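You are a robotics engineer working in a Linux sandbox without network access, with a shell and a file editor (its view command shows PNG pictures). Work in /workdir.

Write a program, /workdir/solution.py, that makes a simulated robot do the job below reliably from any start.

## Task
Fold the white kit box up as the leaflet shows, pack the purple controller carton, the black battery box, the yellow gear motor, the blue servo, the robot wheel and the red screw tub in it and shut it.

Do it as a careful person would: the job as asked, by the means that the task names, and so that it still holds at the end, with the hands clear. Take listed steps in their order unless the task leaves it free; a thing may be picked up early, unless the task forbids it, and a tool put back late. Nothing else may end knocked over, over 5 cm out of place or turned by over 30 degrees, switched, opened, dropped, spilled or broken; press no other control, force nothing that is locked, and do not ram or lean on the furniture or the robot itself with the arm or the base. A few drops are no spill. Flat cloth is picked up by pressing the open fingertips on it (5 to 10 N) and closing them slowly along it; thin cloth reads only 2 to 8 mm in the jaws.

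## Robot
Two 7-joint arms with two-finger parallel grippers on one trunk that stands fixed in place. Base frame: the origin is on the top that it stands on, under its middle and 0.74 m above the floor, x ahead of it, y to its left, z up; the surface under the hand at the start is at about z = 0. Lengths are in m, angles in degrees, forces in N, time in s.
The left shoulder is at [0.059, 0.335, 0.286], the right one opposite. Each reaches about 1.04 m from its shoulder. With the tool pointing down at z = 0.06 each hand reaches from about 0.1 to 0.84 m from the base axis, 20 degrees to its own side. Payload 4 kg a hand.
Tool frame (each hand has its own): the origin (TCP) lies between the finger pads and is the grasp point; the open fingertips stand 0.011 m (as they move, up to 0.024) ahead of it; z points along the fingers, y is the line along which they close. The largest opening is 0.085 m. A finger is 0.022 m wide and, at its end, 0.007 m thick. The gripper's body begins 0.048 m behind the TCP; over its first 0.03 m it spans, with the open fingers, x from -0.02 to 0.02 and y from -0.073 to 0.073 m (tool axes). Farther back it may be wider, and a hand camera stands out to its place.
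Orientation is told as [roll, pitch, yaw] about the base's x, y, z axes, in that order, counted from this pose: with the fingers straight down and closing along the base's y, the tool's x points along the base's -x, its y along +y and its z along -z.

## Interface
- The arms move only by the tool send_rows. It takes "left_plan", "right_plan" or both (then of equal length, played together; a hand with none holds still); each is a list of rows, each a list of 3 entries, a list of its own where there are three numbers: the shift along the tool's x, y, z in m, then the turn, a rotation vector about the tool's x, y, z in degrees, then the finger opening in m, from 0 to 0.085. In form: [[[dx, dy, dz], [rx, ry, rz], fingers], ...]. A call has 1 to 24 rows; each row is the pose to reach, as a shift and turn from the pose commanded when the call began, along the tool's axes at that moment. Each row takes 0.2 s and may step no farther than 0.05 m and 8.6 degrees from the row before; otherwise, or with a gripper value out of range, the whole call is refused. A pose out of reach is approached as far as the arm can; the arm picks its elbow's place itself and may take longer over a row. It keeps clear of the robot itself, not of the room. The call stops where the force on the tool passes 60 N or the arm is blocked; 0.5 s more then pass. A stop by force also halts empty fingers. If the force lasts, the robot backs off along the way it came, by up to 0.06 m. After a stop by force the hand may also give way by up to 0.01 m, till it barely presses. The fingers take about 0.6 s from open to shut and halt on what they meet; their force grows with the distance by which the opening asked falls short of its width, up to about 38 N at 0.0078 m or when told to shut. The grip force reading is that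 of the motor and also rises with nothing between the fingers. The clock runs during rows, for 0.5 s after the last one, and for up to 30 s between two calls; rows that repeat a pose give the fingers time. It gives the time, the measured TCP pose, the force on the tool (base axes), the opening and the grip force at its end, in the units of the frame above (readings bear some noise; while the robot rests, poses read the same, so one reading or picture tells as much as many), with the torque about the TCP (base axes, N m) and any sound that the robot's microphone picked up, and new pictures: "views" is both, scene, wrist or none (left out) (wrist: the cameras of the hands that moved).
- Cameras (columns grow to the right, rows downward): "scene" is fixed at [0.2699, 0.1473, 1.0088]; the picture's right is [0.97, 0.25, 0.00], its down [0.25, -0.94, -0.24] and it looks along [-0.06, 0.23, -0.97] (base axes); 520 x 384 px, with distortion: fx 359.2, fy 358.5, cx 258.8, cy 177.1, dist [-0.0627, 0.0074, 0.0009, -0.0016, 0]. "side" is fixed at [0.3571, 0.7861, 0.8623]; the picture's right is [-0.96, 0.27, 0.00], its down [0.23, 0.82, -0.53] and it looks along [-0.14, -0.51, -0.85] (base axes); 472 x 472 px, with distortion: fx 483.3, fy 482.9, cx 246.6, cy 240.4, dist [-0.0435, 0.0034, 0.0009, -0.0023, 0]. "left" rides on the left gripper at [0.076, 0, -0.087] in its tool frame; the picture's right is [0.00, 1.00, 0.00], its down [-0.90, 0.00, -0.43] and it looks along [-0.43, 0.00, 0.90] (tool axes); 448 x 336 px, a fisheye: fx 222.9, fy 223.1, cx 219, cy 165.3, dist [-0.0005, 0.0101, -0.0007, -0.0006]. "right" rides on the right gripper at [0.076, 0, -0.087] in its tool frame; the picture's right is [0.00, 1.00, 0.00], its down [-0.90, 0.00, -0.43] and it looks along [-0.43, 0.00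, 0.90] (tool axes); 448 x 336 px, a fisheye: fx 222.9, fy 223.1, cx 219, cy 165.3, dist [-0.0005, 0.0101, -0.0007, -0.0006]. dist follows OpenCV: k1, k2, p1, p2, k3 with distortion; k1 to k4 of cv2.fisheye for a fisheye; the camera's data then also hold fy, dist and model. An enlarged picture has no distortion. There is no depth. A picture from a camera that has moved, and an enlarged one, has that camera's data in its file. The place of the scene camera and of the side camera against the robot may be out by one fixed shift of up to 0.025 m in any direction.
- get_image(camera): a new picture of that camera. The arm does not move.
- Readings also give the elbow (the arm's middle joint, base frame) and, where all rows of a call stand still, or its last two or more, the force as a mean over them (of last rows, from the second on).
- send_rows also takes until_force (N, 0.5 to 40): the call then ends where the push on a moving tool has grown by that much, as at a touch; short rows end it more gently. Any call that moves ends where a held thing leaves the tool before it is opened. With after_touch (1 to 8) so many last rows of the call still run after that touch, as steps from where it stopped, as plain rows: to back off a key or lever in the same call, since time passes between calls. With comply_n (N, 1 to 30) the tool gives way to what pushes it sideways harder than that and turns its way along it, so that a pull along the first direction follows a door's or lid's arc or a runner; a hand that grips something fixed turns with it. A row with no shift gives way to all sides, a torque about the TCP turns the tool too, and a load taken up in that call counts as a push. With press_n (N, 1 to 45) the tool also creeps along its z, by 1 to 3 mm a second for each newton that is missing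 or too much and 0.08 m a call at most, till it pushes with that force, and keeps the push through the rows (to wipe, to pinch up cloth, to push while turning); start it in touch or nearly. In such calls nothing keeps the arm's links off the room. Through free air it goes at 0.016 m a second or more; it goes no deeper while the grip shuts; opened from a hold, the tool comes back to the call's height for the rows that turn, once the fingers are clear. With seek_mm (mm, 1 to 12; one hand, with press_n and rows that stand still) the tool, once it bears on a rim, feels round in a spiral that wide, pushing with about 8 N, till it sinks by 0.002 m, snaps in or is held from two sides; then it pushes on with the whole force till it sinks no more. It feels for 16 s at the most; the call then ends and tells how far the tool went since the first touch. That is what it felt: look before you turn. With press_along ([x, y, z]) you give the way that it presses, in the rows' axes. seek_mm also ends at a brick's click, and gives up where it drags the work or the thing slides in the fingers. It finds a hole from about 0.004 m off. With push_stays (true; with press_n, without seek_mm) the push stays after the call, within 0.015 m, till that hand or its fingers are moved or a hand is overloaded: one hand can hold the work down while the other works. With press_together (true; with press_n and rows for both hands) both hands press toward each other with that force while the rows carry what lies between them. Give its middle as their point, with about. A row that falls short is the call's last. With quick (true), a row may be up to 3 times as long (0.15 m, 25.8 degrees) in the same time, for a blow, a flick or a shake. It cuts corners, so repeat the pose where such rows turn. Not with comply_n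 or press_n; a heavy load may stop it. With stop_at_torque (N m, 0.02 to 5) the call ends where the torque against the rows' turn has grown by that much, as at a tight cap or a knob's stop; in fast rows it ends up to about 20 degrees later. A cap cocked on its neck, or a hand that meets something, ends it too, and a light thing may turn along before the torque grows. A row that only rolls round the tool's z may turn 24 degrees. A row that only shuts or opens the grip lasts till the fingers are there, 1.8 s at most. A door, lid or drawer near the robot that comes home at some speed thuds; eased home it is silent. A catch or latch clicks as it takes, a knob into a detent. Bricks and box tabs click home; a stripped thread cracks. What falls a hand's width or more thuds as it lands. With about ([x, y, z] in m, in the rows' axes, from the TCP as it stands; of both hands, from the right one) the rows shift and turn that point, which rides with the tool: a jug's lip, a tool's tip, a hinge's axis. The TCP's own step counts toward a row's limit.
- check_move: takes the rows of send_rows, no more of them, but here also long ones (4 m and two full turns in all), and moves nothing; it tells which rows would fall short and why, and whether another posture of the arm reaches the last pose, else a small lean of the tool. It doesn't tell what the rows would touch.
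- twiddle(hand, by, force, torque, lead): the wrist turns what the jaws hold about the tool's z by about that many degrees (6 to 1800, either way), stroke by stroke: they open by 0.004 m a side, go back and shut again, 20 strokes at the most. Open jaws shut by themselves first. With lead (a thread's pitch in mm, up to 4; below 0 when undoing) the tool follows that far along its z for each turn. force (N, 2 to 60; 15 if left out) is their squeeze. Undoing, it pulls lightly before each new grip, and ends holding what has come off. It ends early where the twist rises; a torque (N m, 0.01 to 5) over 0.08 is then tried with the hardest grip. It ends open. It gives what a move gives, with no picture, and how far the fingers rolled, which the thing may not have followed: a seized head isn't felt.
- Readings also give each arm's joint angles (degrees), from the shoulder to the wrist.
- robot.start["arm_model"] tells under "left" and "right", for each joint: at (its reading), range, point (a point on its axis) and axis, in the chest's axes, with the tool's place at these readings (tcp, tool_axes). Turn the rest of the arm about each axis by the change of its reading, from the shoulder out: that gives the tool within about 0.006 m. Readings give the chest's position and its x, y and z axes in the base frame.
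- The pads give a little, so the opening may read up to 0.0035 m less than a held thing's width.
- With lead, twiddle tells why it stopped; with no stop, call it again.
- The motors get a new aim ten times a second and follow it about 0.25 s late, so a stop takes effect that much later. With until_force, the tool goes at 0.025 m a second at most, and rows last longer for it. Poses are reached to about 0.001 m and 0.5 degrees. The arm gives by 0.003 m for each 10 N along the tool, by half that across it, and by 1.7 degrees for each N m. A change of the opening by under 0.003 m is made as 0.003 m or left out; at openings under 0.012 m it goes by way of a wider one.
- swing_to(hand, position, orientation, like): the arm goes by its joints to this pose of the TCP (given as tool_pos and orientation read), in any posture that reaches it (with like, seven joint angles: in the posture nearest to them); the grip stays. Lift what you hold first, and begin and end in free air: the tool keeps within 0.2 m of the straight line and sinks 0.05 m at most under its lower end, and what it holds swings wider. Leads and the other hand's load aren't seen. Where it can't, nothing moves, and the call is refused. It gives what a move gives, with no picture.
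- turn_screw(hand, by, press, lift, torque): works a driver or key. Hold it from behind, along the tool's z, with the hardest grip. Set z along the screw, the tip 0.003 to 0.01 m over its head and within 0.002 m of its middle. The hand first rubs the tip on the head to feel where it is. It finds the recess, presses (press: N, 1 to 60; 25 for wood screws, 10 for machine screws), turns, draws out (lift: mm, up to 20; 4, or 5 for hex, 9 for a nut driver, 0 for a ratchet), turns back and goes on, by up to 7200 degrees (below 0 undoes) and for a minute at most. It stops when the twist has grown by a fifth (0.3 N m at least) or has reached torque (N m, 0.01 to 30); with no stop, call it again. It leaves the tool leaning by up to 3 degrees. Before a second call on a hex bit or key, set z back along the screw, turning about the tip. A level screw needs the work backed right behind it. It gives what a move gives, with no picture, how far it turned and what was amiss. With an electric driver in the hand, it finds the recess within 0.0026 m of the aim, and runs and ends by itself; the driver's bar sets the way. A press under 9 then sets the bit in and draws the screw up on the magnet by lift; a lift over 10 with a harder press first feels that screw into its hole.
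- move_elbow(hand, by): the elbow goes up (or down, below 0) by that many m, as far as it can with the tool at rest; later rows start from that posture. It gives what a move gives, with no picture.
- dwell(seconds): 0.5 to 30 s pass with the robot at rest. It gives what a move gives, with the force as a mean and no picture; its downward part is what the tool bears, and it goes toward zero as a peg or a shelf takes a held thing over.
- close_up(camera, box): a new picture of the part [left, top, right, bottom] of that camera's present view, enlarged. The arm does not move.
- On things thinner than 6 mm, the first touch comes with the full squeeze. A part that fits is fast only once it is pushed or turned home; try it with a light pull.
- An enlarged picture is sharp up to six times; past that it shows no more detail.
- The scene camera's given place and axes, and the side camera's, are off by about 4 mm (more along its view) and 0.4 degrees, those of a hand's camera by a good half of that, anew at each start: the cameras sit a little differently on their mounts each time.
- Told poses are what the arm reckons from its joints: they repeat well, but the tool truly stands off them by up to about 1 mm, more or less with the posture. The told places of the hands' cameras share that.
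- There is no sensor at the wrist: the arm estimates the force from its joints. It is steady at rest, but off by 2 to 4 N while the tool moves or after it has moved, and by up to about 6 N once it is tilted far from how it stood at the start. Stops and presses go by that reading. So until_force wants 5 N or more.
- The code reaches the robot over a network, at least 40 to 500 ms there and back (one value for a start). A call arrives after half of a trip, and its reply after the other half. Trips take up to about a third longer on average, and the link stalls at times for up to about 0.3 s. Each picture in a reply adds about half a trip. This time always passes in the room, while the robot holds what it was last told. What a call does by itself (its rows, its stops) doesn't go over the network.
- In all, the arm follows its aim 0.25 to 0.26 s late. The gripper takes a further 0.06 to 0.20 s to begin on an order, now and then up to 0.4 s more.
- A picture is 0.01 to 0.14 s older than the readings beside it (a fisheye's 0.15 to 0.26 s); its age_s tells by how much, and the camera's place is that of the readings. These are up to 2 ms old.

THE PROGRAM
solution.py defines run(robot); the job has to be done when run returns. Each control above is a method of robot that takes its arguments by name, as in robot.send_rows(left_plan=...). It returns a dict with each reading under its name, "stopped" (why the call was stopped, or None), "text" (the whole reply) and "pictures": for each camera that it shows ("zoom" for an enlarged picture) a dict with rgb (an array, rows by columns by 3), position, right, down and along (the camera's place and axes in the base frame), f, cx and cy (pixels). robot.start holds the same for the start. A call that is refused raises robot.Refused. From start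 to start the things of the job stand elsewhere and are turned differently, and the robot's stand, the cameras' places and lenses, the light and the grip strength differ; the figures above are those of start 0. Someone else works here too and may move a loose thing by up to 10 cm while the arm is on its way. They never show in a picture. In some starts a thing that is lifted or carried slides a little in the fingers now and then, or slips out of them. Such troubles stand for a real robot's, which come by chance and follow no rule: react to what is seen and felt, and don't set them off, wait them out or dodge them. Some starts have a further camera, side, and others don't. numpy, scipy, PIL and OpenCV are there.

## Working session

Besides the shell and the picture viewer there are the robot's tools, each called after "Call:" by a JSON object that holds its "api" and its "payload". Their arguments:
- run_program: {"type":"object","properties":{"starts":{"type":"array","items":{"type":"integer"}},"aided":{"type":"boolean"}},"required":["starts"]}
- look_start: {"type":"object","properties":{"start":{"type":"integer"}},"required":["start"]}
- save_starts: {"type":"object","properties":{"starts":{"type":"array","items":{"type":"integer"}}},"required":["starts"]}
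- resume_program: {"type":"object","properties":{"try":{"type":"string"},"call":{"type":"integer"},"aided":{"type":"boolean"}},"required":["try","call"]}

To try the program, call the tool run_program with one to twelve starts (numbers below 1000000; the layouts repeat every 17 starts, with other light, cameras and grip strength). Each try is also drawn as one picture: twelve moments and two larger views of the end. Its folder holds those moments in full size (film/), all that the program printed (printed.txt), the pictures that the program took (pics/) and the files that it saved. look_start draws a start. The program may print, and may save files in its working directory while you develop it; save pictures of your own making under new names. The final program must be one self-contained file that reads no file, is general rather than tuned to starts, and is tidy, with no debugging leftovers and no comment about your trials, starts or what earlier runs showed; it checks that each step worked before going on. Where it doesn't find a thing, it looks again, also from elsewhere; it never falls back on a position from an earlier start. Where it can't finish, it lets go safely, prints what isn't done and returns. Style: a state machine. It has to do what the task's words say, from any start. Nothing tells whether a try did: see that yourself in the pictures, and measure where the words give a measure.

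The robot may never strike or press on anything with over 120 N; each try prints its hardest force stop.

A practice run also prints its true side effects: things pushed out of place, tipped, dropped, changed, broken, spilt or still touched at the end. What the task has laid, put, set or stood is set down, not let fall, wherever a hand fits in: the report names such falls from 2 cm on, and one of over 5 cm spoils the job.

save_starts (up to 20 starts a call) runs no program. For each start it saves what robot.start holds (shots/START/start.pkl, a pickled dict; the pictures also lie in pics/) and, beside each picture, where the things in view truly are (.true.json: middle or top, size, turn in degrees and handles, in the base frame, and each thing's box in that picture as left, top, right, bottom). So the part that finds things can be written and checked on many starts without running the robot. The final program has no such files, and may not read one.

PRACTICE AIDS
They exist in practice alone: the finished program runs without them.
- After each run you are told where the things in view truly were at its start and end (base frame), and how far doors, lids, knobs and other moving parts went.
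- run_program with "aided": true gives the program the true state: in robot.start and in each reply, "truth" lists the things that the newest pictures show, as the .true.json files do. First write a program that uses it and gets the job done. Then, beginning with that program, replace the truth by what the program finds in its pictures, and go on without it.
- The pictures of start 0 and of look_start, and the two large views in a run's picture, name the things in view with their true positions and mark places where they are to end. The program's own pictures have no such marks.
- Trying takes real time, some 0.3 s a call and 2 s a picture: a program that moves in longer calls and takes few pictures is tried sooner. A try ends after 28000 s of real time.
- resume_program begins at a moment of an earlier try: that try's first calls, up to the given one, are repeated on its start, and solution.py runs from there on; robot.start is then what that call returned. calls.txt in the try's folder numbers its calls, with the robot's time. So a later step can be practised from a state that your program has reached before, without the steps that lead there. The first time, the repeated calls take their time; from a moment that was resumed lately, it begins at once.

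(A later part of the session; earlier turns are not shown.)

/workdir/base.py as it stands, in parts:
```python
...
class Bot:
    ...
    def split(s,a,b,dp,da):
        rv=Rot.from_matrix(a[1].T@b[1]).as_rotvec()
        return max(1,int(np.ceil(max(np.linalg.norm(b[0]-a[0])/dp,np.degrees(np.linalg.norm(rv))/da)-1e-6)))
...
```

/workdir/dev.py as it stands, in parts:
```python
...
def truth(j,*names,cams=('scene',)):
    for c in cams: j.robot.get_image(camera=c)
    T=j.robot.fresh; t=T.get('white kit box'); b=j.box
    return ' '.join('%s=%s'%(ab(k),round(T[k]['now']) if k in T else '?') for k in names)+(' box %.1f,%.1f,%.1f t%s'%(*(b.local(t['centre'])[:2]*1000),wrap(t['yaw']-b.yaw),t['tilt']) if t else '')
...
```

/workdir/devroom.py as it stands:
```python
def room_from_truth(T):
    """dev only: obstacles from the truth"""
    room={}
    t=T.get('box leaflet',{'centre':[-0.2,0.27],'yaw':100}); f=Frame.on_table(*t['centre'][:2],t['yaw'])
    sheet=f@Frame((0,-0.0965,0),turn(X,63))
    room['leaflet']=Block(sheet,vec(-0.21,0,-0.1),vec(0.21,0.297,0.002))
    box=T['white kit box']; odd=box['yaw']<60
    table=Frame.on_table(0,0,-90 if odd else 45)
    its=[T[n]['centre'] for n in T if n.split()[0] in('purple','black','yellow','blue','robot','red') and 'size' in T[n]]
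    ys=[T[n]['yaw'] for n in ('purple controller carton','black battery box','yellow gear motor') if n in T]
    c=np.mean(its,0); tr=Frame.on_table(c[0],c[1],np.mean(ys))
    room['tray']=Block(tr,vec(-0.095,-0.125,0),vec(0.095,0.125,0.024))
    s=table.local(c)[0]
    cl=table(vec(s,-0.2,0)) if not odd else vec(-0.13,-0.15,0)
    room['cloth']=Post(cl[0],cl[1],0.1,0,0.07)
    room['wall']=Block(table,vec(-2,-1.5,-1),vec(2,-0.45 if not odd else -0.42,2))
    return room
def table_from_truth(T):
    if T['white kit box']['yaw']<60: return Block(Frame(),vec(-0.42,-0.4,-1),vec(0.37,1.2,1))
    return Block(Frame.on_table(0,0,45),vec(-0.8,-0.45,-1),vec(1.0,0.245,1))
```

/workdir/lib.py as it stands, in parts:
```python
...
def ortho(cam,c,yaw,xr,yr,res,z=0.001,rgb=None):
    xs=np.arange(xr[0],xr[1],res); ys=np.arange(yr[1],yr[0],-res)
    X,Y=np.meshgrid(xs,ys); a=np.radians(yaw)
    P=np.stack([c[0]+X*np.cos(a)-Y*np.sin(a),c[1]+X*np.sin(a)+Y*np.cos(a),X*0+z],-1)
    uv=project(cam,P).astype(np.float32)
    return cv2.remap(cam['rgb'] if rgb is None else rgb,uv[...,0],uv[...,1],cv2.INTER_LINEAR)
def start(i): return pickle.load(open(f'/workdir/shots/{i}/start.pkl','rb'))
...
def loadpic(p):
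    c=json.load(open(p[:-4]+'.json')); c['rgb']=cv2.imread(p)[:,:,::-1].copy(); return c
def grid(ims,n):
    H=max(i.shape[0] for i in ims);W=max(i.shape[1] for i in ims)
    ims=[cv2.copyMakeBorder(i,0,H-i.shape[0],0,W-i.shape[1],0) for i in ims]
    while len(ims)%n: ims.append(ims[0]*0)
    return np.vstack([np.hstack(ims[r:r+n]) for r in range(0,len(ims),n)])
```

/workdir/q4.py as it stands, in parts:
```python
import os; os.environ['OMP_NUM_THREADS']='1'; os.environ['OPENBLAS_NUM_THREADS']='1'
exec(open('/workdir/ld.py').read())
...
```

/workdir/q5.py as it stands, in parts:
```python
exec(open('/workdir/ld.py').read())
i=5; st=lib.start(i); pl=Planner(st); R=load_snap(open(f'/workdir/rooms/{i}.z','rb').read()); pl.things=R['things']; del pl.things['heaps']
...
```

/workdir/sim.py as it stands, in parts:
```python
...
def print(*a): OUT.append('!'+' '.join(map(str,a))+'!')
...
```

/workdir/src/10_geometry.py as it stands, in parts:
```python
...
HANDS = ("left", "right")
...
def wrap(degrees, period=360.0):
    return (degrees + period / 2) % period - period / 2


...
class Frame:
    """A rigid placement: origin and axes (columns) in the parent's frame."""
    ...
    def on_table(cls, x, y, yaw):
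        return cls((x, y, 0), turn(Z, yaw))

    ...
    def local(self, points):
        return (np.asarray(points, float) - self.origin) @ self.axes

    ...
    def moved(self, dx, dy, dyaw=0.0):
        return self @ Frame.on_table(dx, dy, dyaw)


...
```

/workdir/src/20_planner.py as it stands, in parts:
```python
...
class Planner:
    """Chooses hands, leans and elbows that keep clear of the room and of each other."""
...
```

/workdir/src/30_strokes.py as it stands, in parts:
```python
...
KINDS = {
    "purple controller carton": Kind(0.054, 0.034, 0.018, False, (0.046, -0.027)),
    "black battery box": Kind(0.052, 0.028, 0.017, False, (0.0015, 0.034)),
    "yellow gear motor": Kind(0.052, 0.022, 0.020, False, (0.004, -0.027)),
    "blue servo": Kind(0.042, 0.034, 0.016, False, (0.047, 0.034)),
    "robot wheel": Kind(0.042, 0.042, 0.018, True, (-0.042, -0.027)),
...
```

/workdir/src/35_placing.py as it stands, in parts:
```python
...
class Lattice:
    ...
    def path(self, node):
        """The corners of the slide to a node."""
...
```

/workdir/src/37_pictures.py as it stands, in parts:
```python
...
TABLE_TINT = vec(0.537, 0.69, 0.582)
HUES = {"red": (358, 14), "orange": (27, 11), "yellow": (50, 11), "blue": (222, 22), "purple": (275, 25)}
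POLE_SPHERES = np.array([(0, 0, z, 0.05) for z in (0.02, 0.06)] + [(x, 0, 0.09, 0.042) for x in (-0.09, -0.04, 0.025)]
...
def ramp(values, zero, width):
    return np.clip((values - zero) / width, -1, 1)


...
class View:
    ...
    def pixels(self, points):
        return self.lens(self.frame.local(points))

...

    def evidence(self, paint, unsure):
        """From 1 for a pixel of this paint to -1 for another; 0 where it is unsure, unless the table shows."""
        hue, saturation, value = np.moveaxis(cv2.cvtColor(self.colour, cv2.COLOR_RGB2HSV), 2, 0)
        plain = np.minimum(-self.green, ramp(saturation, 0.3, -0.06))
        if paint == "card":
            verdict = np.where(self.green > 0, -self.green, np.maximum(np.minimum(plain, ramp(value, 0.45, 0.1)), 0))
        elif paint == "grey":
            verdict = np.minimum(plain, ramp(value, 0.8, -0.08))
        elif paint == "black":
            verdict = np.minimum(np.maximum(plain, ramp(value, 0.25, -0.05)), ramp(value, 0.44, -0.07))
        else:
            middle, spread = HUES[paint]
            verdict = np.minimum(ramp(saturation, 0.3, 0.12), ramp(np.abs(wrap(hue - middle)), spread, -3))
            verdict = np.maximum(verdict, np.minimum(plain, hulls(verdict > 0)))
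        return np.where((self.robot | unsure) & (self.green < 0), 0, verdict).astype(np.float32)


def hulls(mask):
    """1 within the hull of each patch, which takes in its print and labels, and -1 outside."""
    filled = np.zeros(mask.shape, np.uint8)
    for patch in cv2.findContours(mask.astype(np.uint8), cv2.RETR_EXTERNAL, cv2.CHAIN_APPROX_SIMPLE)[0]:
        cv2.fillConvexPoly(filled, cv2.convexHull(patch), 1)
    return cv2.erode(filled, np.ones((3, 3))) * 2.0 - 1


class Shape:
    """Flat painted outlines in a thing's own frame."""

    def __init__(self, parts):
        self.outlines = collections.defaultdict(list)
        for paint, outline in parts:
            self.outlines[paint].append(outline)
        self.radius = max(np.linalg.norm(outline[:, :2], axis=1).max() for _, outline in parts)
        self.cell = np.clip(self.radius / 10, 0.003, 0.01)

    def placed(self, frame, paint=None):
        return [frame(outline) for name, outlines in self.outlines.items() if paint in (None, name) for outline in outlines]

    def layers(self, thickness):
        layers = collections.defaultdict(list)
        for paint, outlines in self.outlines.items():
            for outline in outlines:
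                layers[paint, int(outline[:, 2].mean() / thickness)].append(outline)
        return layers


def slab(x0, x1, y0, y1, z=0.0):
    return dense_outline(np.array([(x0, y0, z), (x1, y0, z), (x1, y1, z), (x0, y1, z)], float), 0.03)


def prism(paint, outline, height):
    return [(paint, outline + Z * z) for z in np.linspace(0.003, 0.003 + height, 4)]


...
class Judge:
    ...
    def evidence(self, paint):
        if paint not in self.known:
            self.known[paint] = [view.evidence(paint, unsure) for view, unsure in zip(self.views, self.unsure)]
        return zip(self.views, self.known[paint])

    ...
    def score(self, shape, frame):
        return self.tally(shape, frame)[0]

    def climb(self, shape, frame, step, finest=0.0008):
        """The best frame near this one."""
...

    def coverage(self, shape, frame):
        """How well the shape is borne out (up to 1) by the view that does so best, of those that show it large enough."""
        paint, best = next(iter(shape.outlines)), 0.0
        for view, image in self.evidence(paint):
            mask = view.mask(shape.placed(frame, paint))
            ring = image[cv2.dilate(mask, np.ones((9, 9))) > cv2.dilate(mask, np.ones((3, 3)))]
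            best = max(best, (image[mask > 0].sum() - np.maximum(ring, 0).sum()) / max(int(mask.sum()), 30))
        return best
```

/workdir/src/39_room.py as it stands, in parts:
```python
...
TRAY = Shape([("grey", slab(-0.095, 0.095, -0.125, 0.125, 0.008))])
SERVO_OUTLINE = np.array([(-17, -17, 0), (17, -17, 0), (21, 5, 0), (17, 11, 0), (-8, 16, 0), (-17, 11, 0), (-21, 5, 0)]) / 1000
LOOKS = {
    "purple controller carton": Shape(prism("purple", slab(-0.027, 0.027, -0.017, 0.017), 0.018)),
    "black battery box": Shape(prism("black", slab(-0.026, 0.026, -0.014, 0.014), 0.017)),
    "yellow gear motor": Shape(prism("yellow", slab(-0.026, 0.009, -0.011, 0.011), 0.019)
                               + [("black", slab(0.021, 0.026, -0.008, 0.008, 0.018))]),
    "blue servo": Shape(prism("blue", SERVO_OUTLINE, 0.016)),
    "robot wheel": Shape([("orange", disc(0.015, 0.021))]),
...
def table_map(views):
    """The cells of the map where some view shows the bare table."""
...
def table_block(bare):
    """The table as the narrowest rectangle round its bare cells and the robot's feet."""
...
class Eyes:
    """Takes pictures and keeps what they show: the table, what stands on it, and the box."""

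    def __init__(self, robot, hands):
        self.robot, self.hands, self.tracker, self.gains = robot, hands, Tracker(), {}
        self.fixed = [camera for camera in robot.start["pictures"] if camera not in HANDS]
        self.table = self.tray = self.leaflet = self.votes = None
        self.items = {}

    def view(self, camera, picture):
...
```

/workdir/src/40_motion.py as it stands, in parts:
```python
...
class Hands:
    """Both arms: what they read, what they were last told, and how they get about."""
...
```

View /workdir/v/a.png

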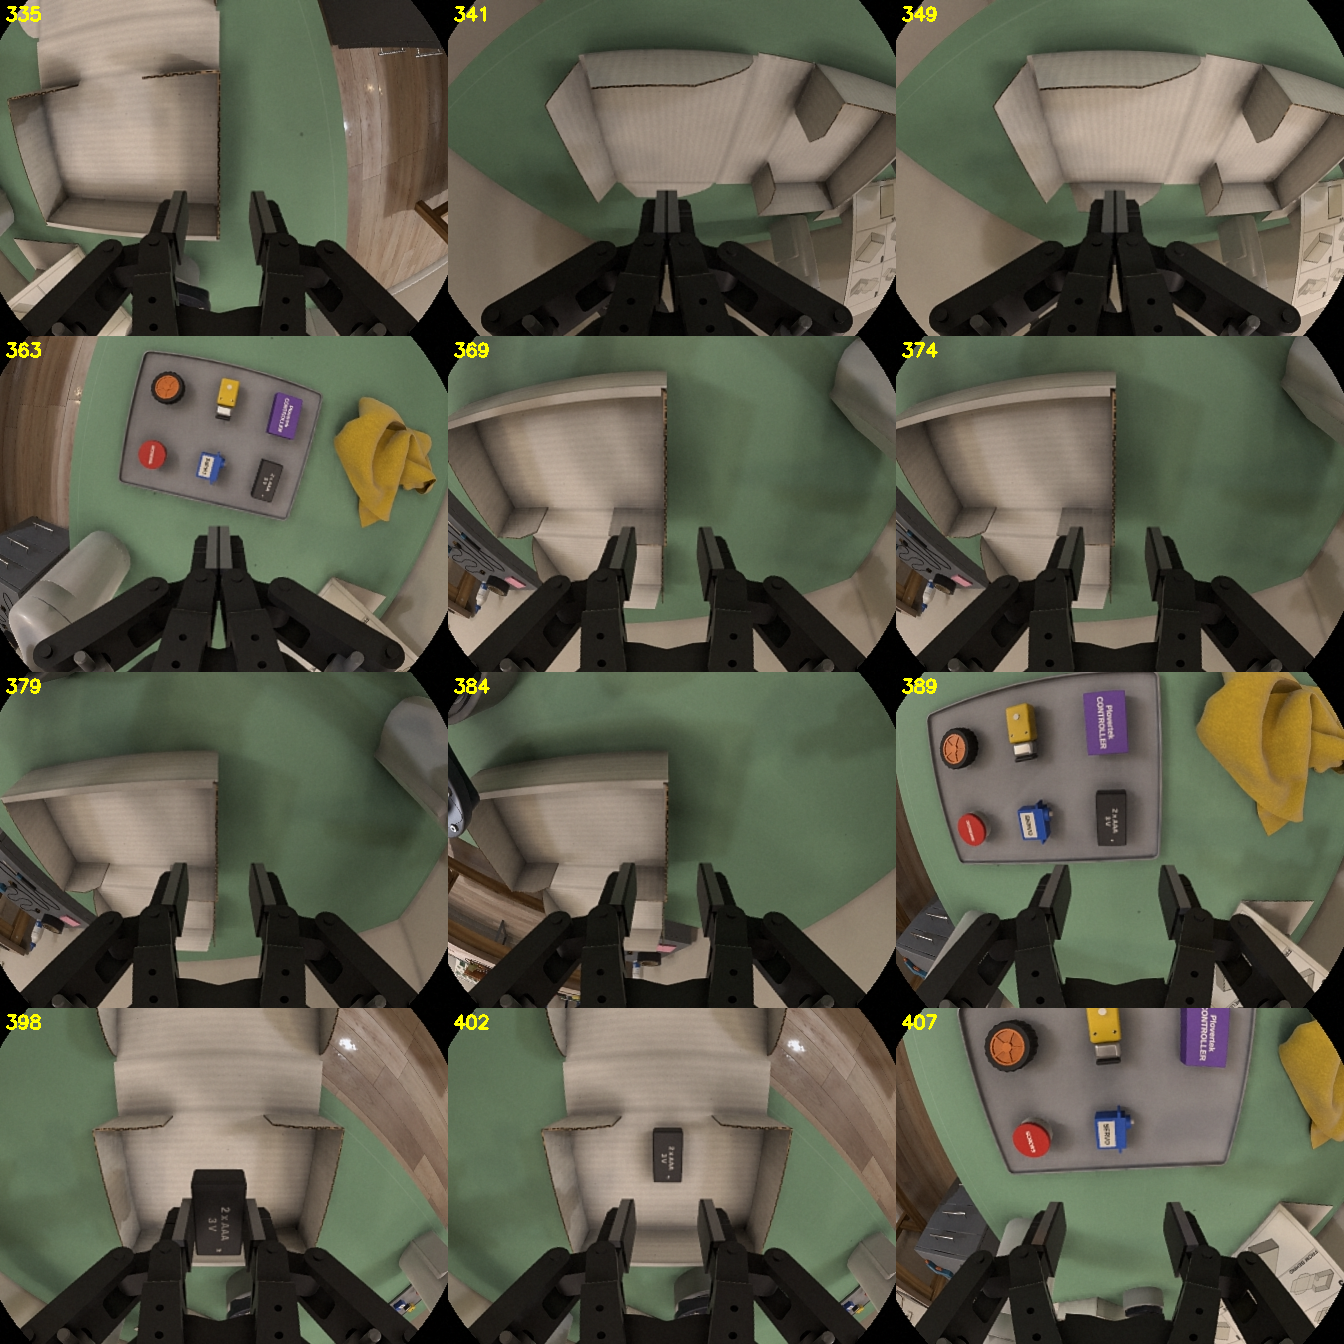

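```bash
cd /workdir && cp -r src src_bak4 && python3 - <<'E'
import re
p='src/37_pictures.py'; s=open(p).read()
old=s[s.index("    def evidence(self, paint, unsure):"):s.index("class Shape:")]
new='''    def evidence(self, paint, unsure):
        """From 1 for a pixel of this paint to -1 for another; 0 where it is unsure, unless the table shows."""
        hue, saturation, value = np.moveaxis(cv2.cvtColor(self.colour, cv2.COLOR_RGB2HSV), 2, 0)
        plain, hidden = np.minimum(-self.green, ramp(saturation, 0.3, -0.06)), self.robot
        if paint == "card":
            verdict = np.where(self.green > 0, -self.green, np.maximum(np.minimum(plain, ramp(value, 0.45, 0.1)), 0))
        elif paint == "grey":
            verdict = np.minimum(plain, ramp(value, 0.8, -0.08))
        elif paint == "black":
            verdict = np.minimum(np.maximum(plain, ramp(value, 0.25, -0.05)), ramp(value, 0.44, -0.07))
            verdict = cv2.morphologyEx(verdict, cv2.MORPH_CLOSE, self.brush(0.006))
        else:
            middle, spread = HUES[paint]
            verdict = np.minimum(ramp(saturation, 0.3, 0.12), ramp(np.abs(wrap(hue - middle)), spread, -3))
            verdict = np.maximum(verdict, self.hulls(verdict > 0))
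            hidden = hidden & (verdict < 0.5)
        return np.where((hidden | unsure) & (self.green < 0), 0, verdict).astype(np.float32)

    def brush(self, size):
        """A square of about this size on the table."""
        return np.ones((2 * round(size / 2 * self.focus[0] / self.frame.origin[2]) + 1,) * 2)

    def hulls(self, mask):
        """1 within the hull of each patch, which takes in its print and labels, and -1 outside."""
        filled, joined = np.zeros(mask.shape, np.uint8), cv2.morphologyEx(np.uint8(mask), cv2.MORPH_CLOSE, self.brush(0.008))
        for patch in cv2.findContours(joined, cv2.RETR_EXTERNAL, cv2.CHAIN_APPROX_SIMPLE)[0]:
            cv2.fillConvexPoly(filled, cv2.convexHull(patch), 1)
        return cv2.erode(filled, np.ones((3, 3))) * 2.0 - 1

    def ground(self, pixel, height):
        """Where the sight through a pixel comes down to a height."""
        ray = self.frame.axes @ self.rays[int(pixel[1] / 4), int(pixel[0] / 4)]
        return self.frame.origin + ray * (self.frame.origin[2] - height) / max(-ray[2], 1e-3)


'''
s=s.replace(old,new)
old=s[s.index("    def coverage(self, shape, frame):"):]
new='''    def patches(self, shape):
        """The places of the patches that have a shape's paint and about its size."""
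        for view, image in self.evidence(shape.paint):
            _, _, stats, middles = cv2.connectedComponentsWithStats(np.uint8(image > 0))
            for area, middle in zip(stats[1:, cv2.CC_STAT_AREA], middles[1:]):
                frame = Frame(view.ground(middle, 0.018) * (1, 1, 0))
                if area > 15 and 0.4 < area / max(view.mask(shape.placed(frame)).sum(), 1) < 2.2:
                    yield frame

    def fit(self, shape, place):
        """The best frame of a small shape near a place."""
        frame = max((place.moved(0, 0, yaw) for yaw in range(0, 360, 20)), key=lambda frame: self.score(shape, frame))
        return self.climb(shape, frame, 0.003, 0.0004)

    def coverage(self, shape, frame):
        """How well a shape of one paint is borne out (up to 1) by the view that does so best."""
        best = 0.0
        for view, image in self.evidence(shape.paint):
            mask = view.mask(shape.placed(frame))
            ring = image[cv2.dilate(mask, np.ones((9, 9))) > cv2.dilate(mask, np.ones((3, 3)))]
            best = max(best, (image[mask > 0].sum() - np.maximum(ring, 0).sum()) / max(int(mask.sum()), 30))
        return best


'''
s=s.replace(old,new)
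s=s.replace('''        self.radius = max(''','''        self.paint = parts[0][0]
        self.radius = max(''')
open(p,'w').write(s)
E
cat > v5.py <<'E'
# item finder on start pictures: per view
import os; os.environ['OMP_NUM_THREADS']='1'
exec(open('/workdir/ld.py').read()); cv2.setNumThreads(1)
class R: pass
rows=[]; tiles=[]
for i in map(int,sys.argv[1:]):
    st=lib.start(i); T=lib.truth(i); pl=Planner(st); r=R(); r.start=st; E=Eyes(r,Hands(r,pl))
    views=[E.view(c,p) for c,p in st['pictures'].items()]
    E.table=table_block(table_map(views))
    for v in views:
        judge=E.judge([v]); seen={t['name'] for t in __import__('json').load(open(f'shots/{i}/pics/000_{v.camera}.true.json'))['things']}
        for n in KINDS:
            sh=LOOKS[n]; t=T.get(n); found=[]
            if t is None: continue
            tf=Frame.on_table(*t['centre'][:2],t['yaw'])
            if 'motor' in n: tf=tf.moved(-0.009,0)
            for pl_ in judge.patches(sh):
                f=judge.fit(sh,pl_); found.append((judge.coverage(sh,f),f))
            px=v.pixels(tf(Z*0.02)); inside=(px>8).all() and (px<np.array(v.size)-8).all() and n in seen and not v.robot[int(px[1]),int(px[0])]
            good=[(c,f) for c,f in found if np.linalg.norm(f.origin-tf.origin)<(0.03 if v.camera in('scene','side') else 0.012)]
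            bad=[c for c,f in found if not any(f is g for _,g in good)]
            c,f=max(good,key=lambda a:a[0]) if good else (0,None)
            rows.append((i,v.camera,n,inside,c,max(bad,default=0),tf.local(f.origin)[:2]*1000 if f else None,wrap(f.yaw-tf.yaw,180) if f else None,np.linalg.norm(v.frame.origin-tf.origin)))
pickle.dump(rows,open('v/items.pkl','wb'))
for n in KINDS:
    for cams in (('left','right'),('scene',),('side',)):
        R_=[r for r in rows if r[2]==n and r[1] in cams]; I=[r for r in R_ if r[3]]; G=[r for r in I if r[4]>0.5]
        if not I: continue
        print(n.split()[-1],cams[0],'n',len(I),'cov',np.percentile([r[4] for r in I],(0,10,50,100)).round(2),'false',np.sort([r[5] for r in R_])[-3:].round(2),
          'xy',np.mean([r[6] for r in G],0).round(1) if G else '',np.std([r[6] for r in G],0).round(1) if G else '','yaw',np.percentile([abs(r[7]) for r in G],(50,100)).round() if G and not KINDS[n].round else '', 'low',[(r[0],round(r[8],2)) for r in I if r[4]<0.5][:6])
E
python3 - <<'E'
p='/workdir/src/39_room.py'; s=open(p).read()
old=s[s.index('    "yellow gear motor": Shape('):s.index('    "blue servo": Shape(')]
s=s.replace(old,'    "yellow gear motor": Shape(prism("yellow", slab(-0.017, 0.017, -0.011, 0.011), 0.019)),\n')
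open(p,'w').write(s)
E
time python3 v5.py $(seq 0 50) 56 61 63 73 78 80
```

```text
carton left n 100 cov [0.   0.   0.74 0.9 ] false [0.84 0.86 0.88] xy [ 0.3 -0. ] [3.3 2.9] yaw [ 3. 18.] low [(1, np.float64(0.79)), (2, np.float64(0.75)), (3, np.float64(0.77)), (4, np.float64(0.77)), (7, np.float64(0.82)), (8, np.float64(0.56))]
carton scene n 55 cov [0.   0.7  0.78 0.88] false [0 0 0] xy [-3.8  0.6] [10.5 11.6] yaw [2. 6.] low [(39, np.float64(1.05))]
carton side n 51 cov [0.   0.65 0.83 0.93] false [0.   0.72 0.83] xy [2.4 7.3] [11.9  9. ] yaw [ 2. 11.] low [(39, np.float64(1.65)), (56, np.float64(2.03)), (80, np.float64(1.24))]
box left n 101 cov [0.   0.   0.75 0.88] false [0.79 0.81 0.82] xy [1.5 0.8] [3.2 2.4] yaw [ 2. 14.] low [(1, np.float64(0.72)), (3, np.float64(0.71)), (4, np.float64(0.7)), (11, np.float64(0.43)), (14, np.float64(0.62)), (15, np.float64(0.69))]
box scene n 53 cov [0.   0.46 0.66 0.88] false [0.59 0.71 0.8 ] xy [-2.7  1.5] [10.1 11.3] yaw [2. 8.] low [(5, np.float64(1.48)), (9, np.float64(1.05)), (14, np.float64(0.99)), (15, np.float64(1.06)), (24, np.float64(1.01)), (27, np.float64(1.15))]
box side n 54 cov [0.   0.47 0.82 0.92] false [0.66 0.7  0.85] xy [3.5 6.9] [10.7  9.2] yaw [ 2. 21.] low [(7, np.float64(1.54)), (15, np.float64(2.15)), (24, np.float64(1.52)), (39, np.float64(1.68)), (46, np.float64(0.98)), (56, np.float64(2.08))]
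motor left n 99 cov [0.   0.   0.52 0.96] false [0.74 0.74 0.78] xy [0.3 0.3] [3.3 2.5] yaw [ 2. 41.] low [(0, np.float64(0.65)), (1, np.float64(0.8)), (2, np.float64(0.77)), (3, np.float64(0.82)), (4, np.float64(0.8)), (4, np.float64(0.63))]
motor scene n 56 cov [0.   0.52 0.78 0.92] false [0.68 0.78 0.87] xy [-3.7 -0.1] [10.8 11.8] yaw [ 2. 69.] low [(17, np.float64(1.09)), (29, np.float64(1.13)), (39, np.float64(1.04)), (45, np.float64(1.47))]
motor side n 53 cov [0.   0.05 0.82 0.94] false [0.67 0.68 0.75] xy [3.9 5.4] [10.9  8.2] yaw [ 3. 62.] low [(8, np.float64(1.59)), (10, np.float64(1.23)), (16, np.float64(1.51)), (24, np.float64(1.55)), (34, np.float64(1.5)), (37, np.float64(1.95))]
servo left n 93 cov [0.   0.   0.23 0.72] false [0.89 0.91 0.92] xy [ 1.1 -1.6] [1.6 2.6] yaw [ 5. 17.] low [(0, np.float64(0.59)), (1, np.float64(0.72)), (2, np.float64(0.7)), (3, np.float64(0.75)), (3, np.float64(0.4)), (4, np.float64(0.73))]
servo scene n 57 cov [0.   0.   0.14 0.69] false [0 0 0] xy [-7.3  2. ] [11.  11.9] yaw [ 6. 27.] low [(0, np.float64(1.06)), (1, np.float64(1.0)), (2, np.float64(1.08)), (3, np.float64(1.06)), (5, np.float64(1.46)), (6, np.float64(1.09))]
servo side n 55 cov [0.   0.41 0.61 0.71] false [0.   0.   0.63] xy [4.1 1.9] [10.1  8.3] yaw [11. 84.] low [(1, np.float64(1.2)), (7, np.float64(1.5)), (8, np.float64(1.62)), (10, np.float64(1.16)), (12, np.float64(1.12)), (15, np.float64(2.1))]
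wheel left n 73 cov [0.   0.78 0.88 1.  ] false [0.9  0.91 0.98] xy [ 1.6 -0.1] [3.2 2.8] yaw  low [(16, np.float64(0.67)), (17, np.float64(0.68)), (21, np.float64(0.81)), (39, np.float64(0.59)), (39, np.float64(0.48)), (48, np.float64(0.76))]
wheel scene n 56 cov [0.   0.8  0.88 0.99] false [0.   0.3  0.55] xy [-2.4 -0.8] [10.7 11.6] yaw  low [(39, np.float64(1.03))]
wheel side n 55 cov [0.  0.7 0.9 1. ] false [0.13 0.2  0.9 ] xy [2.1 4.6] [11.9  9.1] yaw  low [(15, np.float64(2.02)), (39, np.float64(1.61)), (80, np.float64(1.17))]
tub left n 74 cov [0.   0.61 0.9  0.97] false [0.88 0.9  0.94] xy [ 0.7 -0.1] [2.7 2.8] yaw  low [(1, np.float64(0.73)), (21, np.float64(0.75)), (39, np.float64(0.55)), (39, np.float64(0.47)), (56, np.float64(0.56)), (63, np.float64(0.56))]
tub scene n 53 cov [0.   0.84 0.89 0.96] false [0 0 0] xy [-1.4 -1. ] [ 9.9 11.6] yaw  low [(39, np.float64(1.02))]
tub side n 55 cov [0.   0.77 0.91 0.96] false [0.   0.81 0.93] xy [3.1 4.3] [11.   8.6] yaw  low [(27, np.float64(1.78)), (39, np.float64(1.64)), (56, np.float64(2.01)), (80, np.float64(1.22))]
real	0m40.236s
user	0m38.787s
sys	0m1.160s
```

```bash
cd /workdir && cat > v6.py <<'E'
import os; os.environ['OMP_NUM_THREADS']='1'
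exec(open('/workdir/ld.py').read()); cv2.setNumThreads(1)
class R: pass
rows=pickle.load(open('v/items.pkl','rb')); name=[n for n in KINDS if sys.argv[1] in n][0]
sel=sorted([r for r in rows if r[2]==name and r[1] in HANDS and r[3] and r[8]<0.52],key=lambda r:r[4])
print([(r[0],round(r[4],2)) for r in sel]); tiles=[]
for r in sel[:8]+sel[-2:]:
    i=r[0]; st=lib.start(i); T=lib.truth(i); pl=Planner(st); rr=R(); rr.start=st; E=Eyes(rr,Hands(rr,pl))
    views=[E.view(c,p) for c,p in st['pictures'].items()]; E.table=table_block(table_map(views)); v=[v for v in views if v.camera==r[1]][0]
    t=T[name]; tf=Frame.on_table(*t['centre'][:2],t['yaw']); sh=LOOKS[name]; judge=E.judge([v]); ev=list(judge.evidence(sh.paint))[0][1]
    c=v.pixels(tf(Z*0.015)); f=judge.fit(sh,tf)
    crop=lambda im:cv2.resize(cv2.getRectSubPix(im.astype(np.float32),(40,40),tuple(map(float,c))),None,fx=4,fy=4,interpolation=cv2.INTER_NEAREST)
    a=crop(np.clip(v.colour[...,::-1]*255,0,255)); b=crop(np.dstack([ev*127+127,ev*127+127,v.mask(sh.placed(f))*255.]))
    tiles.append(np.vstack([a,b]).astype(np.uint8))
cv2.imwrite('v/a.png',lib.grid(tiles,5))
E
python3 v6.py servo
```

```text
[(25, 0), (39, 0), (39, 0), (46, np.float32(0.09)), (47, np.float32(0.13)), (56, np.float32(0.15)), (31, np.float32(0.15)), (30, np.float32(0.15)), (63, np.float32(0.17)), (29, np.float32(0.17)), (22, np.float32(0.18)), (13, np.float32(0.2)), (48, np.float32(0.23)), (45, np.float32(0.24)), (5, np.float32(0.24)), (23, np.float32(0.24)), (21, np.float32(0.24)), (80, np.float32(0.24)), (26, np.float32(0.28)), (12, np.float32(0.32)), (49, np.float32(0.43)), (80, np.float32(0.45)), (46, np.float32(0.46)), (12, np.float32(0.47)), (3, np.float32(0.48)), (20, np.float32(0.48)), (7, np.float32(0.48)), (32, np.float32(0.5)), (63, np.float32(0.51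)), (28, np.float32(0.52)), (11, np.float32(0.53)), (42, np.float32(0.54)), (36, np.float32(0.56)), (56, np.float32(0.56)), (9, np.float32(0.56)), (30, np.float32(0.57)), (38, np.float32(0.57)), (26, np.float32(0.57)), (8, np.float32(0.59)), (10, np.float32(0.59)), (15, np.float32(0.6)), (16, np.float32(0.6)), (37, np.float32(0.6)), (34, np.float32(0.6)), (18, np.float32(0.61)), (29, np.float32(0.61)), (0, np.float32(0.63)), (24, np.float32(0.63)), (50, np.float32(0.64)), (6, np.float32(0.65)), (2, np.float32(0.66)), (43, np.float32(0.66)), (33, np.float32(0.66)), (47, np.float32(0.67)), (17, np.float32(0.68)), (40, np.float32(0.72))]
```

View /workdir/v/a.png

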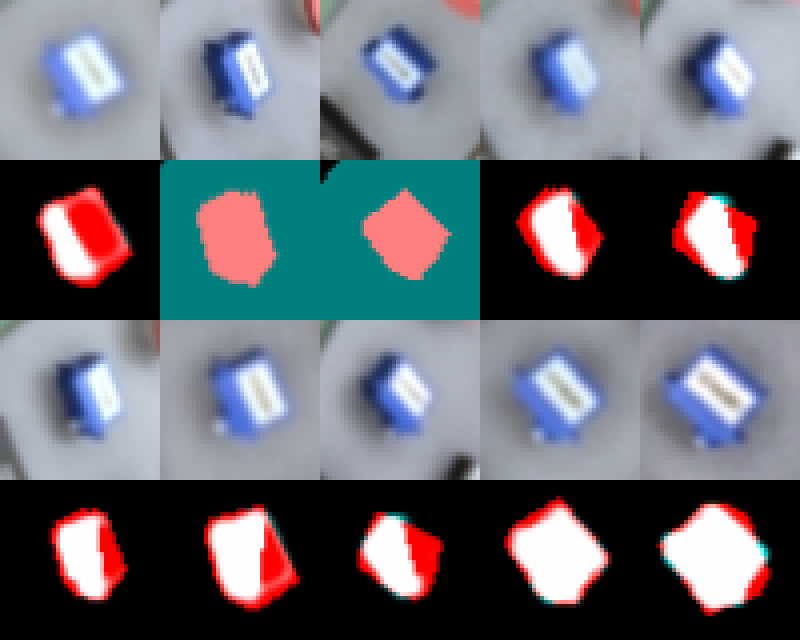

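```bash
cd /workdir && python3 - <<'E'
p='/workdir/src/37_pictures.py'; s=open(p).read()
s=s.replace('''HUES = {"red": (358, 14), "orange": (27, 11), "yellow": (50, 11), "blue": (222, 22), "purple": (275, 25)}''',
'''# The middle and spread of each paint's hue, and its least saturation.
HUES = {"red": (358, 14, 0.3), "orange": (27, 11, 0.3), "yellow": (50, 11, 0.3), "blue": (226, 22, 0.19),
        "purple": (275, 24, 0.26)}''')
s=s.replace("middle, spread = HUES[paint]","middle, spread, palest = HUES[paint]").replace("ramp(saturation, 0.3, 0.12), ramp(np.abs","ramp(saturation, palest, 0.06), ramp(np.abs")
open(p,'w').write(s)
p='/workdir/v5.py'; s=open(p).read()
s=s.replace("R_=[r for r in rows if r[2]==n and r[1] in cams];","R_=[r for r in rows if r[2]==n and r[1] in cams and r[0]!=39 and r[8]<(0.52 if r[1] in HANDS else 1.3)];").replace("[(r[0],round(r[8],2)) for r in I if r[4]<0.5][:6]","[r[0] for r in I if r[4]<0.5][:9],[r[0] for r in R_ if r[5]>0.5][:9]")
open(p,'w').write(s)
E
python3 v5.py $(seq 0 50) 56 61 63 73 78 80; python3 v6.py servo >/dev/null
```

```text
carton left n 44 cov [0.8  0.81 0.87 0.96] false [0.83 0.84 0.85] xy [1.  0.7] [2.5 2.5] yaw [2. 6.] low [] [0, 2, 9, 10, 11, 13, 20, 22, 27]
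carton scene n 39 cov [0.76 0.8  0.86 0.94] false [0 0 0] xy [-2.9  0.1] [ 9.1 11.8] yaw [1. 8.] low [] []
carton side n 40 cov [0.   0.85 0.9  0.95] false [0.  0.  0.9] xy [3.7 7.8] [9.7 8.8] yaw [ 1. 31.] low [80] [80]
box left n 59 cov [0.38 0.63 0.78 0.88] false [0.67 0.73 0.75] xy [1.5 0.4] [2.2 2.1] yaw [ 1. 12.] low [11, 28] [2, 24, 26, 36]
box scene n 40 cov [0.38 0.5  0.66 0.88] false [0.59 0.71 0.8 ] xy [-1.2  1.6] [ 9.1 11.6] yaw [2. 8.] low [9, 14, 15, 24, 27] [30, 35, 37, 47]
box side n 42 cov [0.   0.67 0.83 0.92] false [0.58 0.66 0.85] xy [4.  6.9] [9.8 8.8] yaw [ 1. 21.] low [46, 80] [14, 30, 44, 80]
motor left n 45 cov [0.42 0.61 0.81 0.97] false [0.45 0.63 0.69] xy [0.9 1. ] [2.8 2. ] yaw [2. 6.] low [21] [6, 27]
motor scene n 39 cov [0.   0.59 0.78 0.94] false [0.   0.   0.72] xy [-3.  -0.8] [ 9.5 11.9] yaw [ 2. 14.] low [17, 29, 50] [8]
motor side n 43 cov [0.   0.75 0.84 0.96] false [0.66 0.69 0.76] xy [4.1 5.2] [9.9 8.4] yaw [ 3. 10.] low [10, 80] [10, 42, 80]
servo left n 54 cov [0.38 0.69 0.79 0.9 ] false [0.88 0.88 0.93] xy [ 0.9 -2.1] [2.3 3. ] yaw [ 4. 85.] low [47] [0, 2, 3, 5, 5, 6, 7, 8, 9]
servo scene n 40 cov [0.54 0.73 0.8  0.9 ] false [0.77 0.79 0.89] xy [-1.5 -2.6] [ 8.8 11.3] yaw [ 3. 58.] low [] [0, 1, 6, 17, 18, 29, 34, 35, 41]
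servo side n 43 cov [0.   0.76 0.81 0.87] false [0.63 0.67 0.85] xy [4.2 2.3] [9.3 8.7] yaw [ 8. 87.] low [80] [2, 5, 6, 22, 28, 30, 31, 47, 80]
wheel left n 51 cov [0.76 0.8  0.87 0.98] false [0.65 0.66 0.69] xy [1.7 0.4] [2.7 2.2] yaw  low [] [1, 7, 10, 11, 23, 32, 34, 48, 56]
wheel scene n 39 cov [0.66 0.77 0.85 0.99] false [0.   0.   0.56] xy [-2.4 -1.1] [ 9.5 11.6] yaw  low [] [29]
wheel side n 43 cov [0.   0.82 0.89 0.98] false [0.13 0.21 0.87] xy [3.1 4.7] [9.9 8.7] yaw  low [80] [80]
tub left n 45 cov [0.84 0.9  0.95 0.99] false [0.88 0.9  0.93] xy [1.  0.5] [2.3 1.7] yaw  low [] [5, 10, 12, 16, 17, 18, 20, 23, 24]
tub scene n 38 cov [0.82 0.87 0.93 0.99] false [0 0 0] xy [-1.4 -1.5] [ 8.8 11.6] yaw  low [] []
tub side n 43 cov [0.   0.88 0.94 0.98] false [0.   0.   0.95] xy [4.1 4.7] [9.4 8.5] yaw  low [80] [80]
```

```bash
cd /workdir && cat > v7.py <<'E'
import os; os.environ['OMP_NUM_THREADS']='1'
exec(open('/workdir/ld.py').read()); cv2.setNumThreads(1)
class R: pass
rows=pickle.load(open('v/items.pkl','rb')); tiles=[]
for name in KINDS:
  sel=sorted([r for r in rows if r[2]==name and r[5]>0.5 and r[0] not in(39,80) and r[8]<(0.52 if r[1] in HANDS else 1.3)],key=lambda r:-r[5])
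  for r in sel[::max(1,len(sel)//6)][:6]:
    i=r[0]; st=lib.start(i); T=lib.truth(i); pl=Planner(st); rr=R(); rr.start=st; E=Eyes(rr,Hands(rr,pl))
    views=[E.view(c,p) for c,p in st['pictures'].items()]; E.table=table_block(table_map(views)); v=[v for v in views if v.camera==r[1]][0]
    t=T[name]; sh=LOOKS[name]; judge=E.judge([v])
    f=max([judge.fit(sh,p) for p in judge.patches(sh) if np.linalg.norm(p.origin[:2]-t['centre'][:2])>0.02],key=lambda f:judge.coverage(sh,f),default=None)
    if f is None: continue
    c=v.pixels(f(Z*0.015))
    a=cv2.resize(cv2.getRectSubPix(np.clip(v.colour[...,::-1]*255,0,255).astype(np.float32),(60,60),tuple(map(float,c))),None,fx=2.5,fy=2.5).astype(np.uint8)
    cv2.putText(a,'%d %s %s'%(i,r[1][:2],name.split()[-1]),(2,12),0,0.45,(0,255,255),1); cv2.putText(a,'%.2f d%.2f'%(r[5],np.linalg.norm(f.origin-v.frame.origin)),(2,145),0,0.45,(0,255,255),1); tiles.append(a)
cv2.imwrite('v/a.png',lib.grid(tiles,8))
E
python3 v7.py
```

```text
(no output)
```

View /workdir/v/a.png

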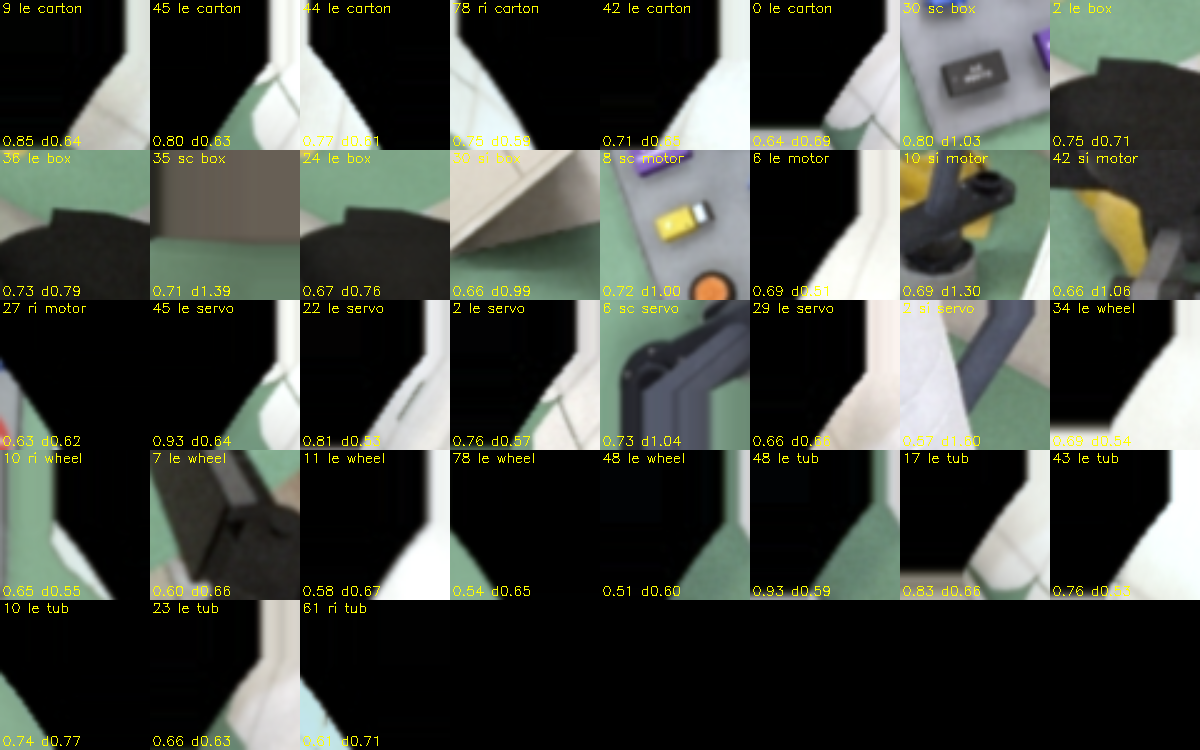

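```bash
cd /workdir && python3 - <<'E'
p='/workdir/src/37_pictures.py'; s=open(p).read()
old=s[s.index("            verdict = np.minimum(ramp(saturation, palest"):s.index("        return np.where((hidden")]
new='''            verdict = np.minimum.reduce([ramp(saturation, np.where(hidden, 0.5, palest), 0.06), ramp(value, 0.2, 0.05),
                                         ramp(np.abs(wrap(hue - middle)), spread, -3)])
            verdict = np.maximum(verdict, self.hulls(verdict > 0))
            hidden = hidden & (verdict < 0)
'''
s=s.replace(old,new)
s=s.replace("np.maximum(ring, 0).sum()) / max(int(mask.sum()), 30))","np.maximum(ring + 0.3, 0).sum()) / max(int(mask.sum()), 30))")
open(p,'w').write(s)
E
python3 v5.py $(seq 0 50) 56 61 63 73 78 | cut -c1-170
```

```text
carton left n 42 cov [0.77 0.81 0.87 0.96] false [0 0 0] xy [1.1 0.9] [2.5 2.2] yaw [2. 6.] low [] []
carton scene n 39 cov [0.66 0.8  0.86 0.94] false [0 0 0] xy [-2.9  0.1] [ 9.1 11.8] yaw [1. 8.] low [] []
carton side n 39 cov [0.46 0.85 0.9  0.95] false [0 0 0] xy [3.9 7.5] [9.7 8.8] yaw [1. 8.] low [44] []
box left n 57 cov [0.38 0.62 0.77 0.88] false [0.43 0.5  0.55] xy [1.5 0.5] [2.2 2. ] yaw [ 1. 12.] low [11, 28] [2]
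box scene n 40 cov [0.38 0.49 0.66 0.88] false [0.59 0.62 0.63] xy [-0.8  1.3] [ 8.9 11.5] yaw [2. 8.] low [8, 9, 14, 15, 24, 27] [30, 35, 37]
box side n 41 cov [0.   0.66 0.82 0.92] false [0.35 0.48 0.53] xy [4.4 7.1] [9.6 8.8] yaw [ 1. 21.] low [0, 46] [30]
motor left n 44 cov [0.42 0.61 0.8  0.97] false [0 0 0] xy [0.8 1. ] [2.8 2.1] yaw [2. 6.] low [21] []
motor scene n 39 cov [0.   0.5  0.78 0.94] false [0.   0.39 0.58] xy [-3.3 -0.8] [ 9.5 12.1] yaw [ 2. 14.] low [9, 17, 29, 50] [25]
motor side n 42 cov [0.   0.75 0.85 0.96] false [0.07 0.37 0.5 ] xy [4.8 5.2] [9.1 8.5] yaw [ 2. 10.] low [5, 10] [42]
servo left n 52 cov [0.36 0.68 0.8  0.9 ] false [0 0 0] xy [ 0.9 -2. ] [2.3 2.8] yaw [ 4. 85.] low [47] []
servo scene n 40 cov [0.54 0.73 0.79 0.9 ] false [0.   0.   0.72] xy [-1.5 -2.6] [ 8.8 11.3] yaw [ 3. 58.] low [] [17]
servo side n 42 cov [0.58 0.75 0.81 0.87] false [0 0 0] xy [4.2 2.3] [9.3 8.7] yaw [ 8. 87.] low [] []
wheel left n 50 cov [0.74 0.77 0.86 0.99] false [0. 0. 0.] xy [1.6 0.4] [2.7 2.1] yaw  low [] []
wheel scene n 39 cov [0.58 0.73 0.85 0.98] false [0. 0. 0.] xy [-2.8 -1.4] [ 9.8 11.4] yaw  low [] []
wheel side n 42 cov [0.74 0.8  0.86 0.97] false [0. 0. 0.] xy [3.  4.5] [10.   8.6] yaw  low [] []
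tub left n 44 cov [0.65 0.89 0.95 0.99] false [0 0 0] xy [1.  0.5] [2.3 1.7] yaw  low [] []
tub scene n 38 cov [0.49 0.79 0.92 0.99] false [0 0 0] xy [-1.3 -1.2] [ 9.  11.6] yaw  low [15] []
tub side n 42 cov [0.82 0.9  0.94 0.98] false [0 0 0] xy [4.1 4.7] [9.4 8.5] yaw  low [] []
```

```bash
cd /workdir && python3 v6.py battery >/dev/null && python3 - <<'E'
import sys; sys.path.insert(0,'/workdir'); import lib,cv2,numpy as np
a=cv2.imread('v/a.png'); t=[]
for f,c,yaw,z in (('042_start29/pics/407_left',(0.291,0.364),-135,0.02),('042_start29/pics/389_left',(0.291,0.364),-135,0.02),('042_start29/pics/389_left',(0.35,0.429),-132,0.023)):
    im=lib.ortho(lib.loadpic(f'runs/{f}.png'),c,yaw,(-0.033,0.033),(-0.033,0.033),0.00025,z)[:,:,::-1].copy()
    for k in range(-3,4):
        for l in range(-3,4): cv2.circle(im,(132+40*k,132+40*l),1,(0,0,255),-1)
    t.append(im)
cv2.imwrite('v/a.png',lib.grid([a[:320],np.hstack(t)],1))
E
```

```text
(no output)
```

View /workdir/v/a.png

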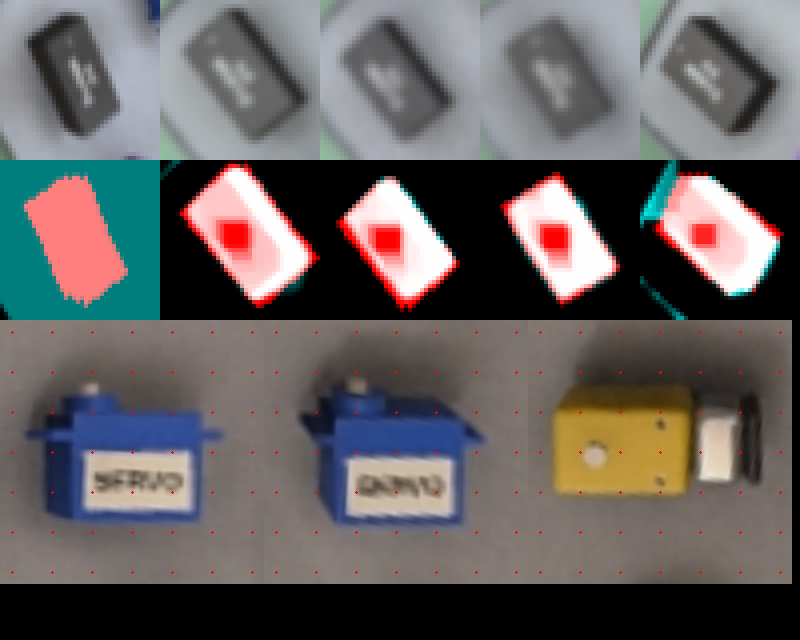

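```bash
cd /workdir && python3 - <<'E'
p='/workdir/src/37_pictures.py'; s=open(p).read()
old=s[s.index('''            verdict = np.minimum(np.maximum(plain, ramp(value, 0.25'''):s.index("        else:\n            middle, spread, palest")]
new='''            shade = value / np.maximum(cv2.morphologyEx(value, cv2.MORPH_CLOSE, self.brush(0.05)), 0.55)
            verdict = np.minimum(np.maximum(plain, ramp(value, 0.25, -0.05)), ramp(np.maximum(shade, 1.3 * value), 0.67, -0.08))
            verdict = cv2.morphologyEx(verdict, cv2.MORPH_CLOSE, self.brush(0.009))
'''
s=s.replace(old,new)
open(p,'w').write(s)
p='/workdir/src/39_room.py'; s=open(p).read()
s=s.replace('''Shape(prism("blue", SERVO_OUTLINE, 0.016)),''','''Shape(prism("blue", SERVO_OUTLINE, 0.016) + [("card", slab(-0.013, 0.013, -0.014, 0.001, 0.019))]),''')
s=s.replace("SERVO_OUTLINE = np.array([(-17, -17, 0), (17, -17, 0), (21, 5, 0), (17, 11, 0), (-8, 16, 0), (-17, 11, 0), (-21, 5, 0)]) / 1000",
"SERVO_OUTLINE = np.c_[[-16, 16, 20, 16, -8, -16, -20], [-17, -17, 4, 10, 14.5, 11, 4], np.zeros(7)] / 1000")
open(p,'w').write(s)
E
python3 v5.py $(seq 0 50) 56 61 63 73 78 | cut -c1-170 | grep "^box\|^servo"
```

```text
box left n 57 cov [0.53 0.78 0.86 0.95] false [0.5  0.52 0.55] xy [1.6 0.5] [2.4 2.3] yaw [ 2. 24.] low [] [2, 44]
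box scene n 40 cov [0.51 0.73 0.84 0.92] false [0.58 0.61 0.67] xy [-0.9  1. ] [ 8.8 10.8] yaw [ 2. 15.] low [] [17, 30, 37]
box side n 41 cov [0.   0.   0.82 0.94] false [0.39 0.5  0.54] xy [5.2 6.1] [8.8 8.4] yaw [ 1. 58.] low [0, 10, 12, 14, 25, 26, 31, 36, 40] [73]
servo left n 52 cov [0.5  0.67 0.88 0.97] false [0 0 0] xy [ 1.1 -1.4] [2.  3.1] yaw [ 4. 85.] low [47] []
servo scene n 40 cov [0.53 0.73 0.86 0.96] false [0.   0.   0.53] xy [-1.5 -2.3] [ 9.  11.4] yaw [ 5. 80.] low [] [17]
servo side n 42 cov [0.66 0.73 0.85 0.95] false [0 0 0] xy [3.6 2.7] [9.5 8.8] yaw [11. 87.] low [] []
```

```bash
cd /workdir && python3 - <<'E'
p='/workdir/src/37_pictures.py'; s=open(p).read()
old=s[s.index('''        frame = max((place.moved(0, 0, yaw)'''):s.index("    def coverage(")]
new='''        frames = [self.climb(shape, place.moved(0, 0, yaw), 0.004, 0.0015) for yaw in range(0, 360, 45)]
        return self.climb(shape, max(frames, key=lambda frame: self.score(shape, frame)), 0.001, 0.0004)

'''
s=s.replace(old,new)
open(p,'w').write(s)
E
time python3 v5.py $(seq 0 50) 56 61 63 73 78 | cut -c1-170 | grep "left"; python3 - <<'E'
import pickle
print([(r[0],round(r[7]),round(r[8],2)) for r in pickle.load(open('/workdir/v/items.pkl','rb')) if r[1] in('left','right') and r[8]<0.52 and r[7] is not None and abs(r[7])>10 and r[2][:2] in('bl','ye','pu')])
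E
```

```text
carton left n 42 cov [0.77 0.83 0.88 0.95] false [0 0 0] xy [1.1 0.9] [2.4 2.3] yaw [1. 5.] low [] []
box left n 57 cov [0.6  0.79 0.86 0.93] false [0.52 0.58 0.62] xy [1.5 0.5] [2.2 2.3] yaw [1. 5.] low [] [2, 24, 26, 36]
motor left n 44 cov [0.53 0.63 0.82 0.96] false [0 0 0] xy [0.5 1. ] [2.9 1.9] yaw [ 2. 10.] low [] []
servo left n 52 cov [0.62 0.8  0.9  0.97] false [0 0 0] xy [ 0.6 -0.7] [2.6 3.1] yaw [2. 9.] low [] []
wheel left n 50 cov [0.77 0.82 0.89 0.99] false [0. 0. 0.] xy [1.6 0.2] [2.5 2.1] yaw  low [] []
tub left n 44 cov [0.65 0.9  0.96 0.99] false [0 0 0] xy [1.  0.4] [2.3 1.6] yaw  low [] []
[(35, -64, np.float64(0.52)), (61, 14, np.float64(0.52))]
real	2m34.764s
user	2m33.023s
sys	0m1.693s
```

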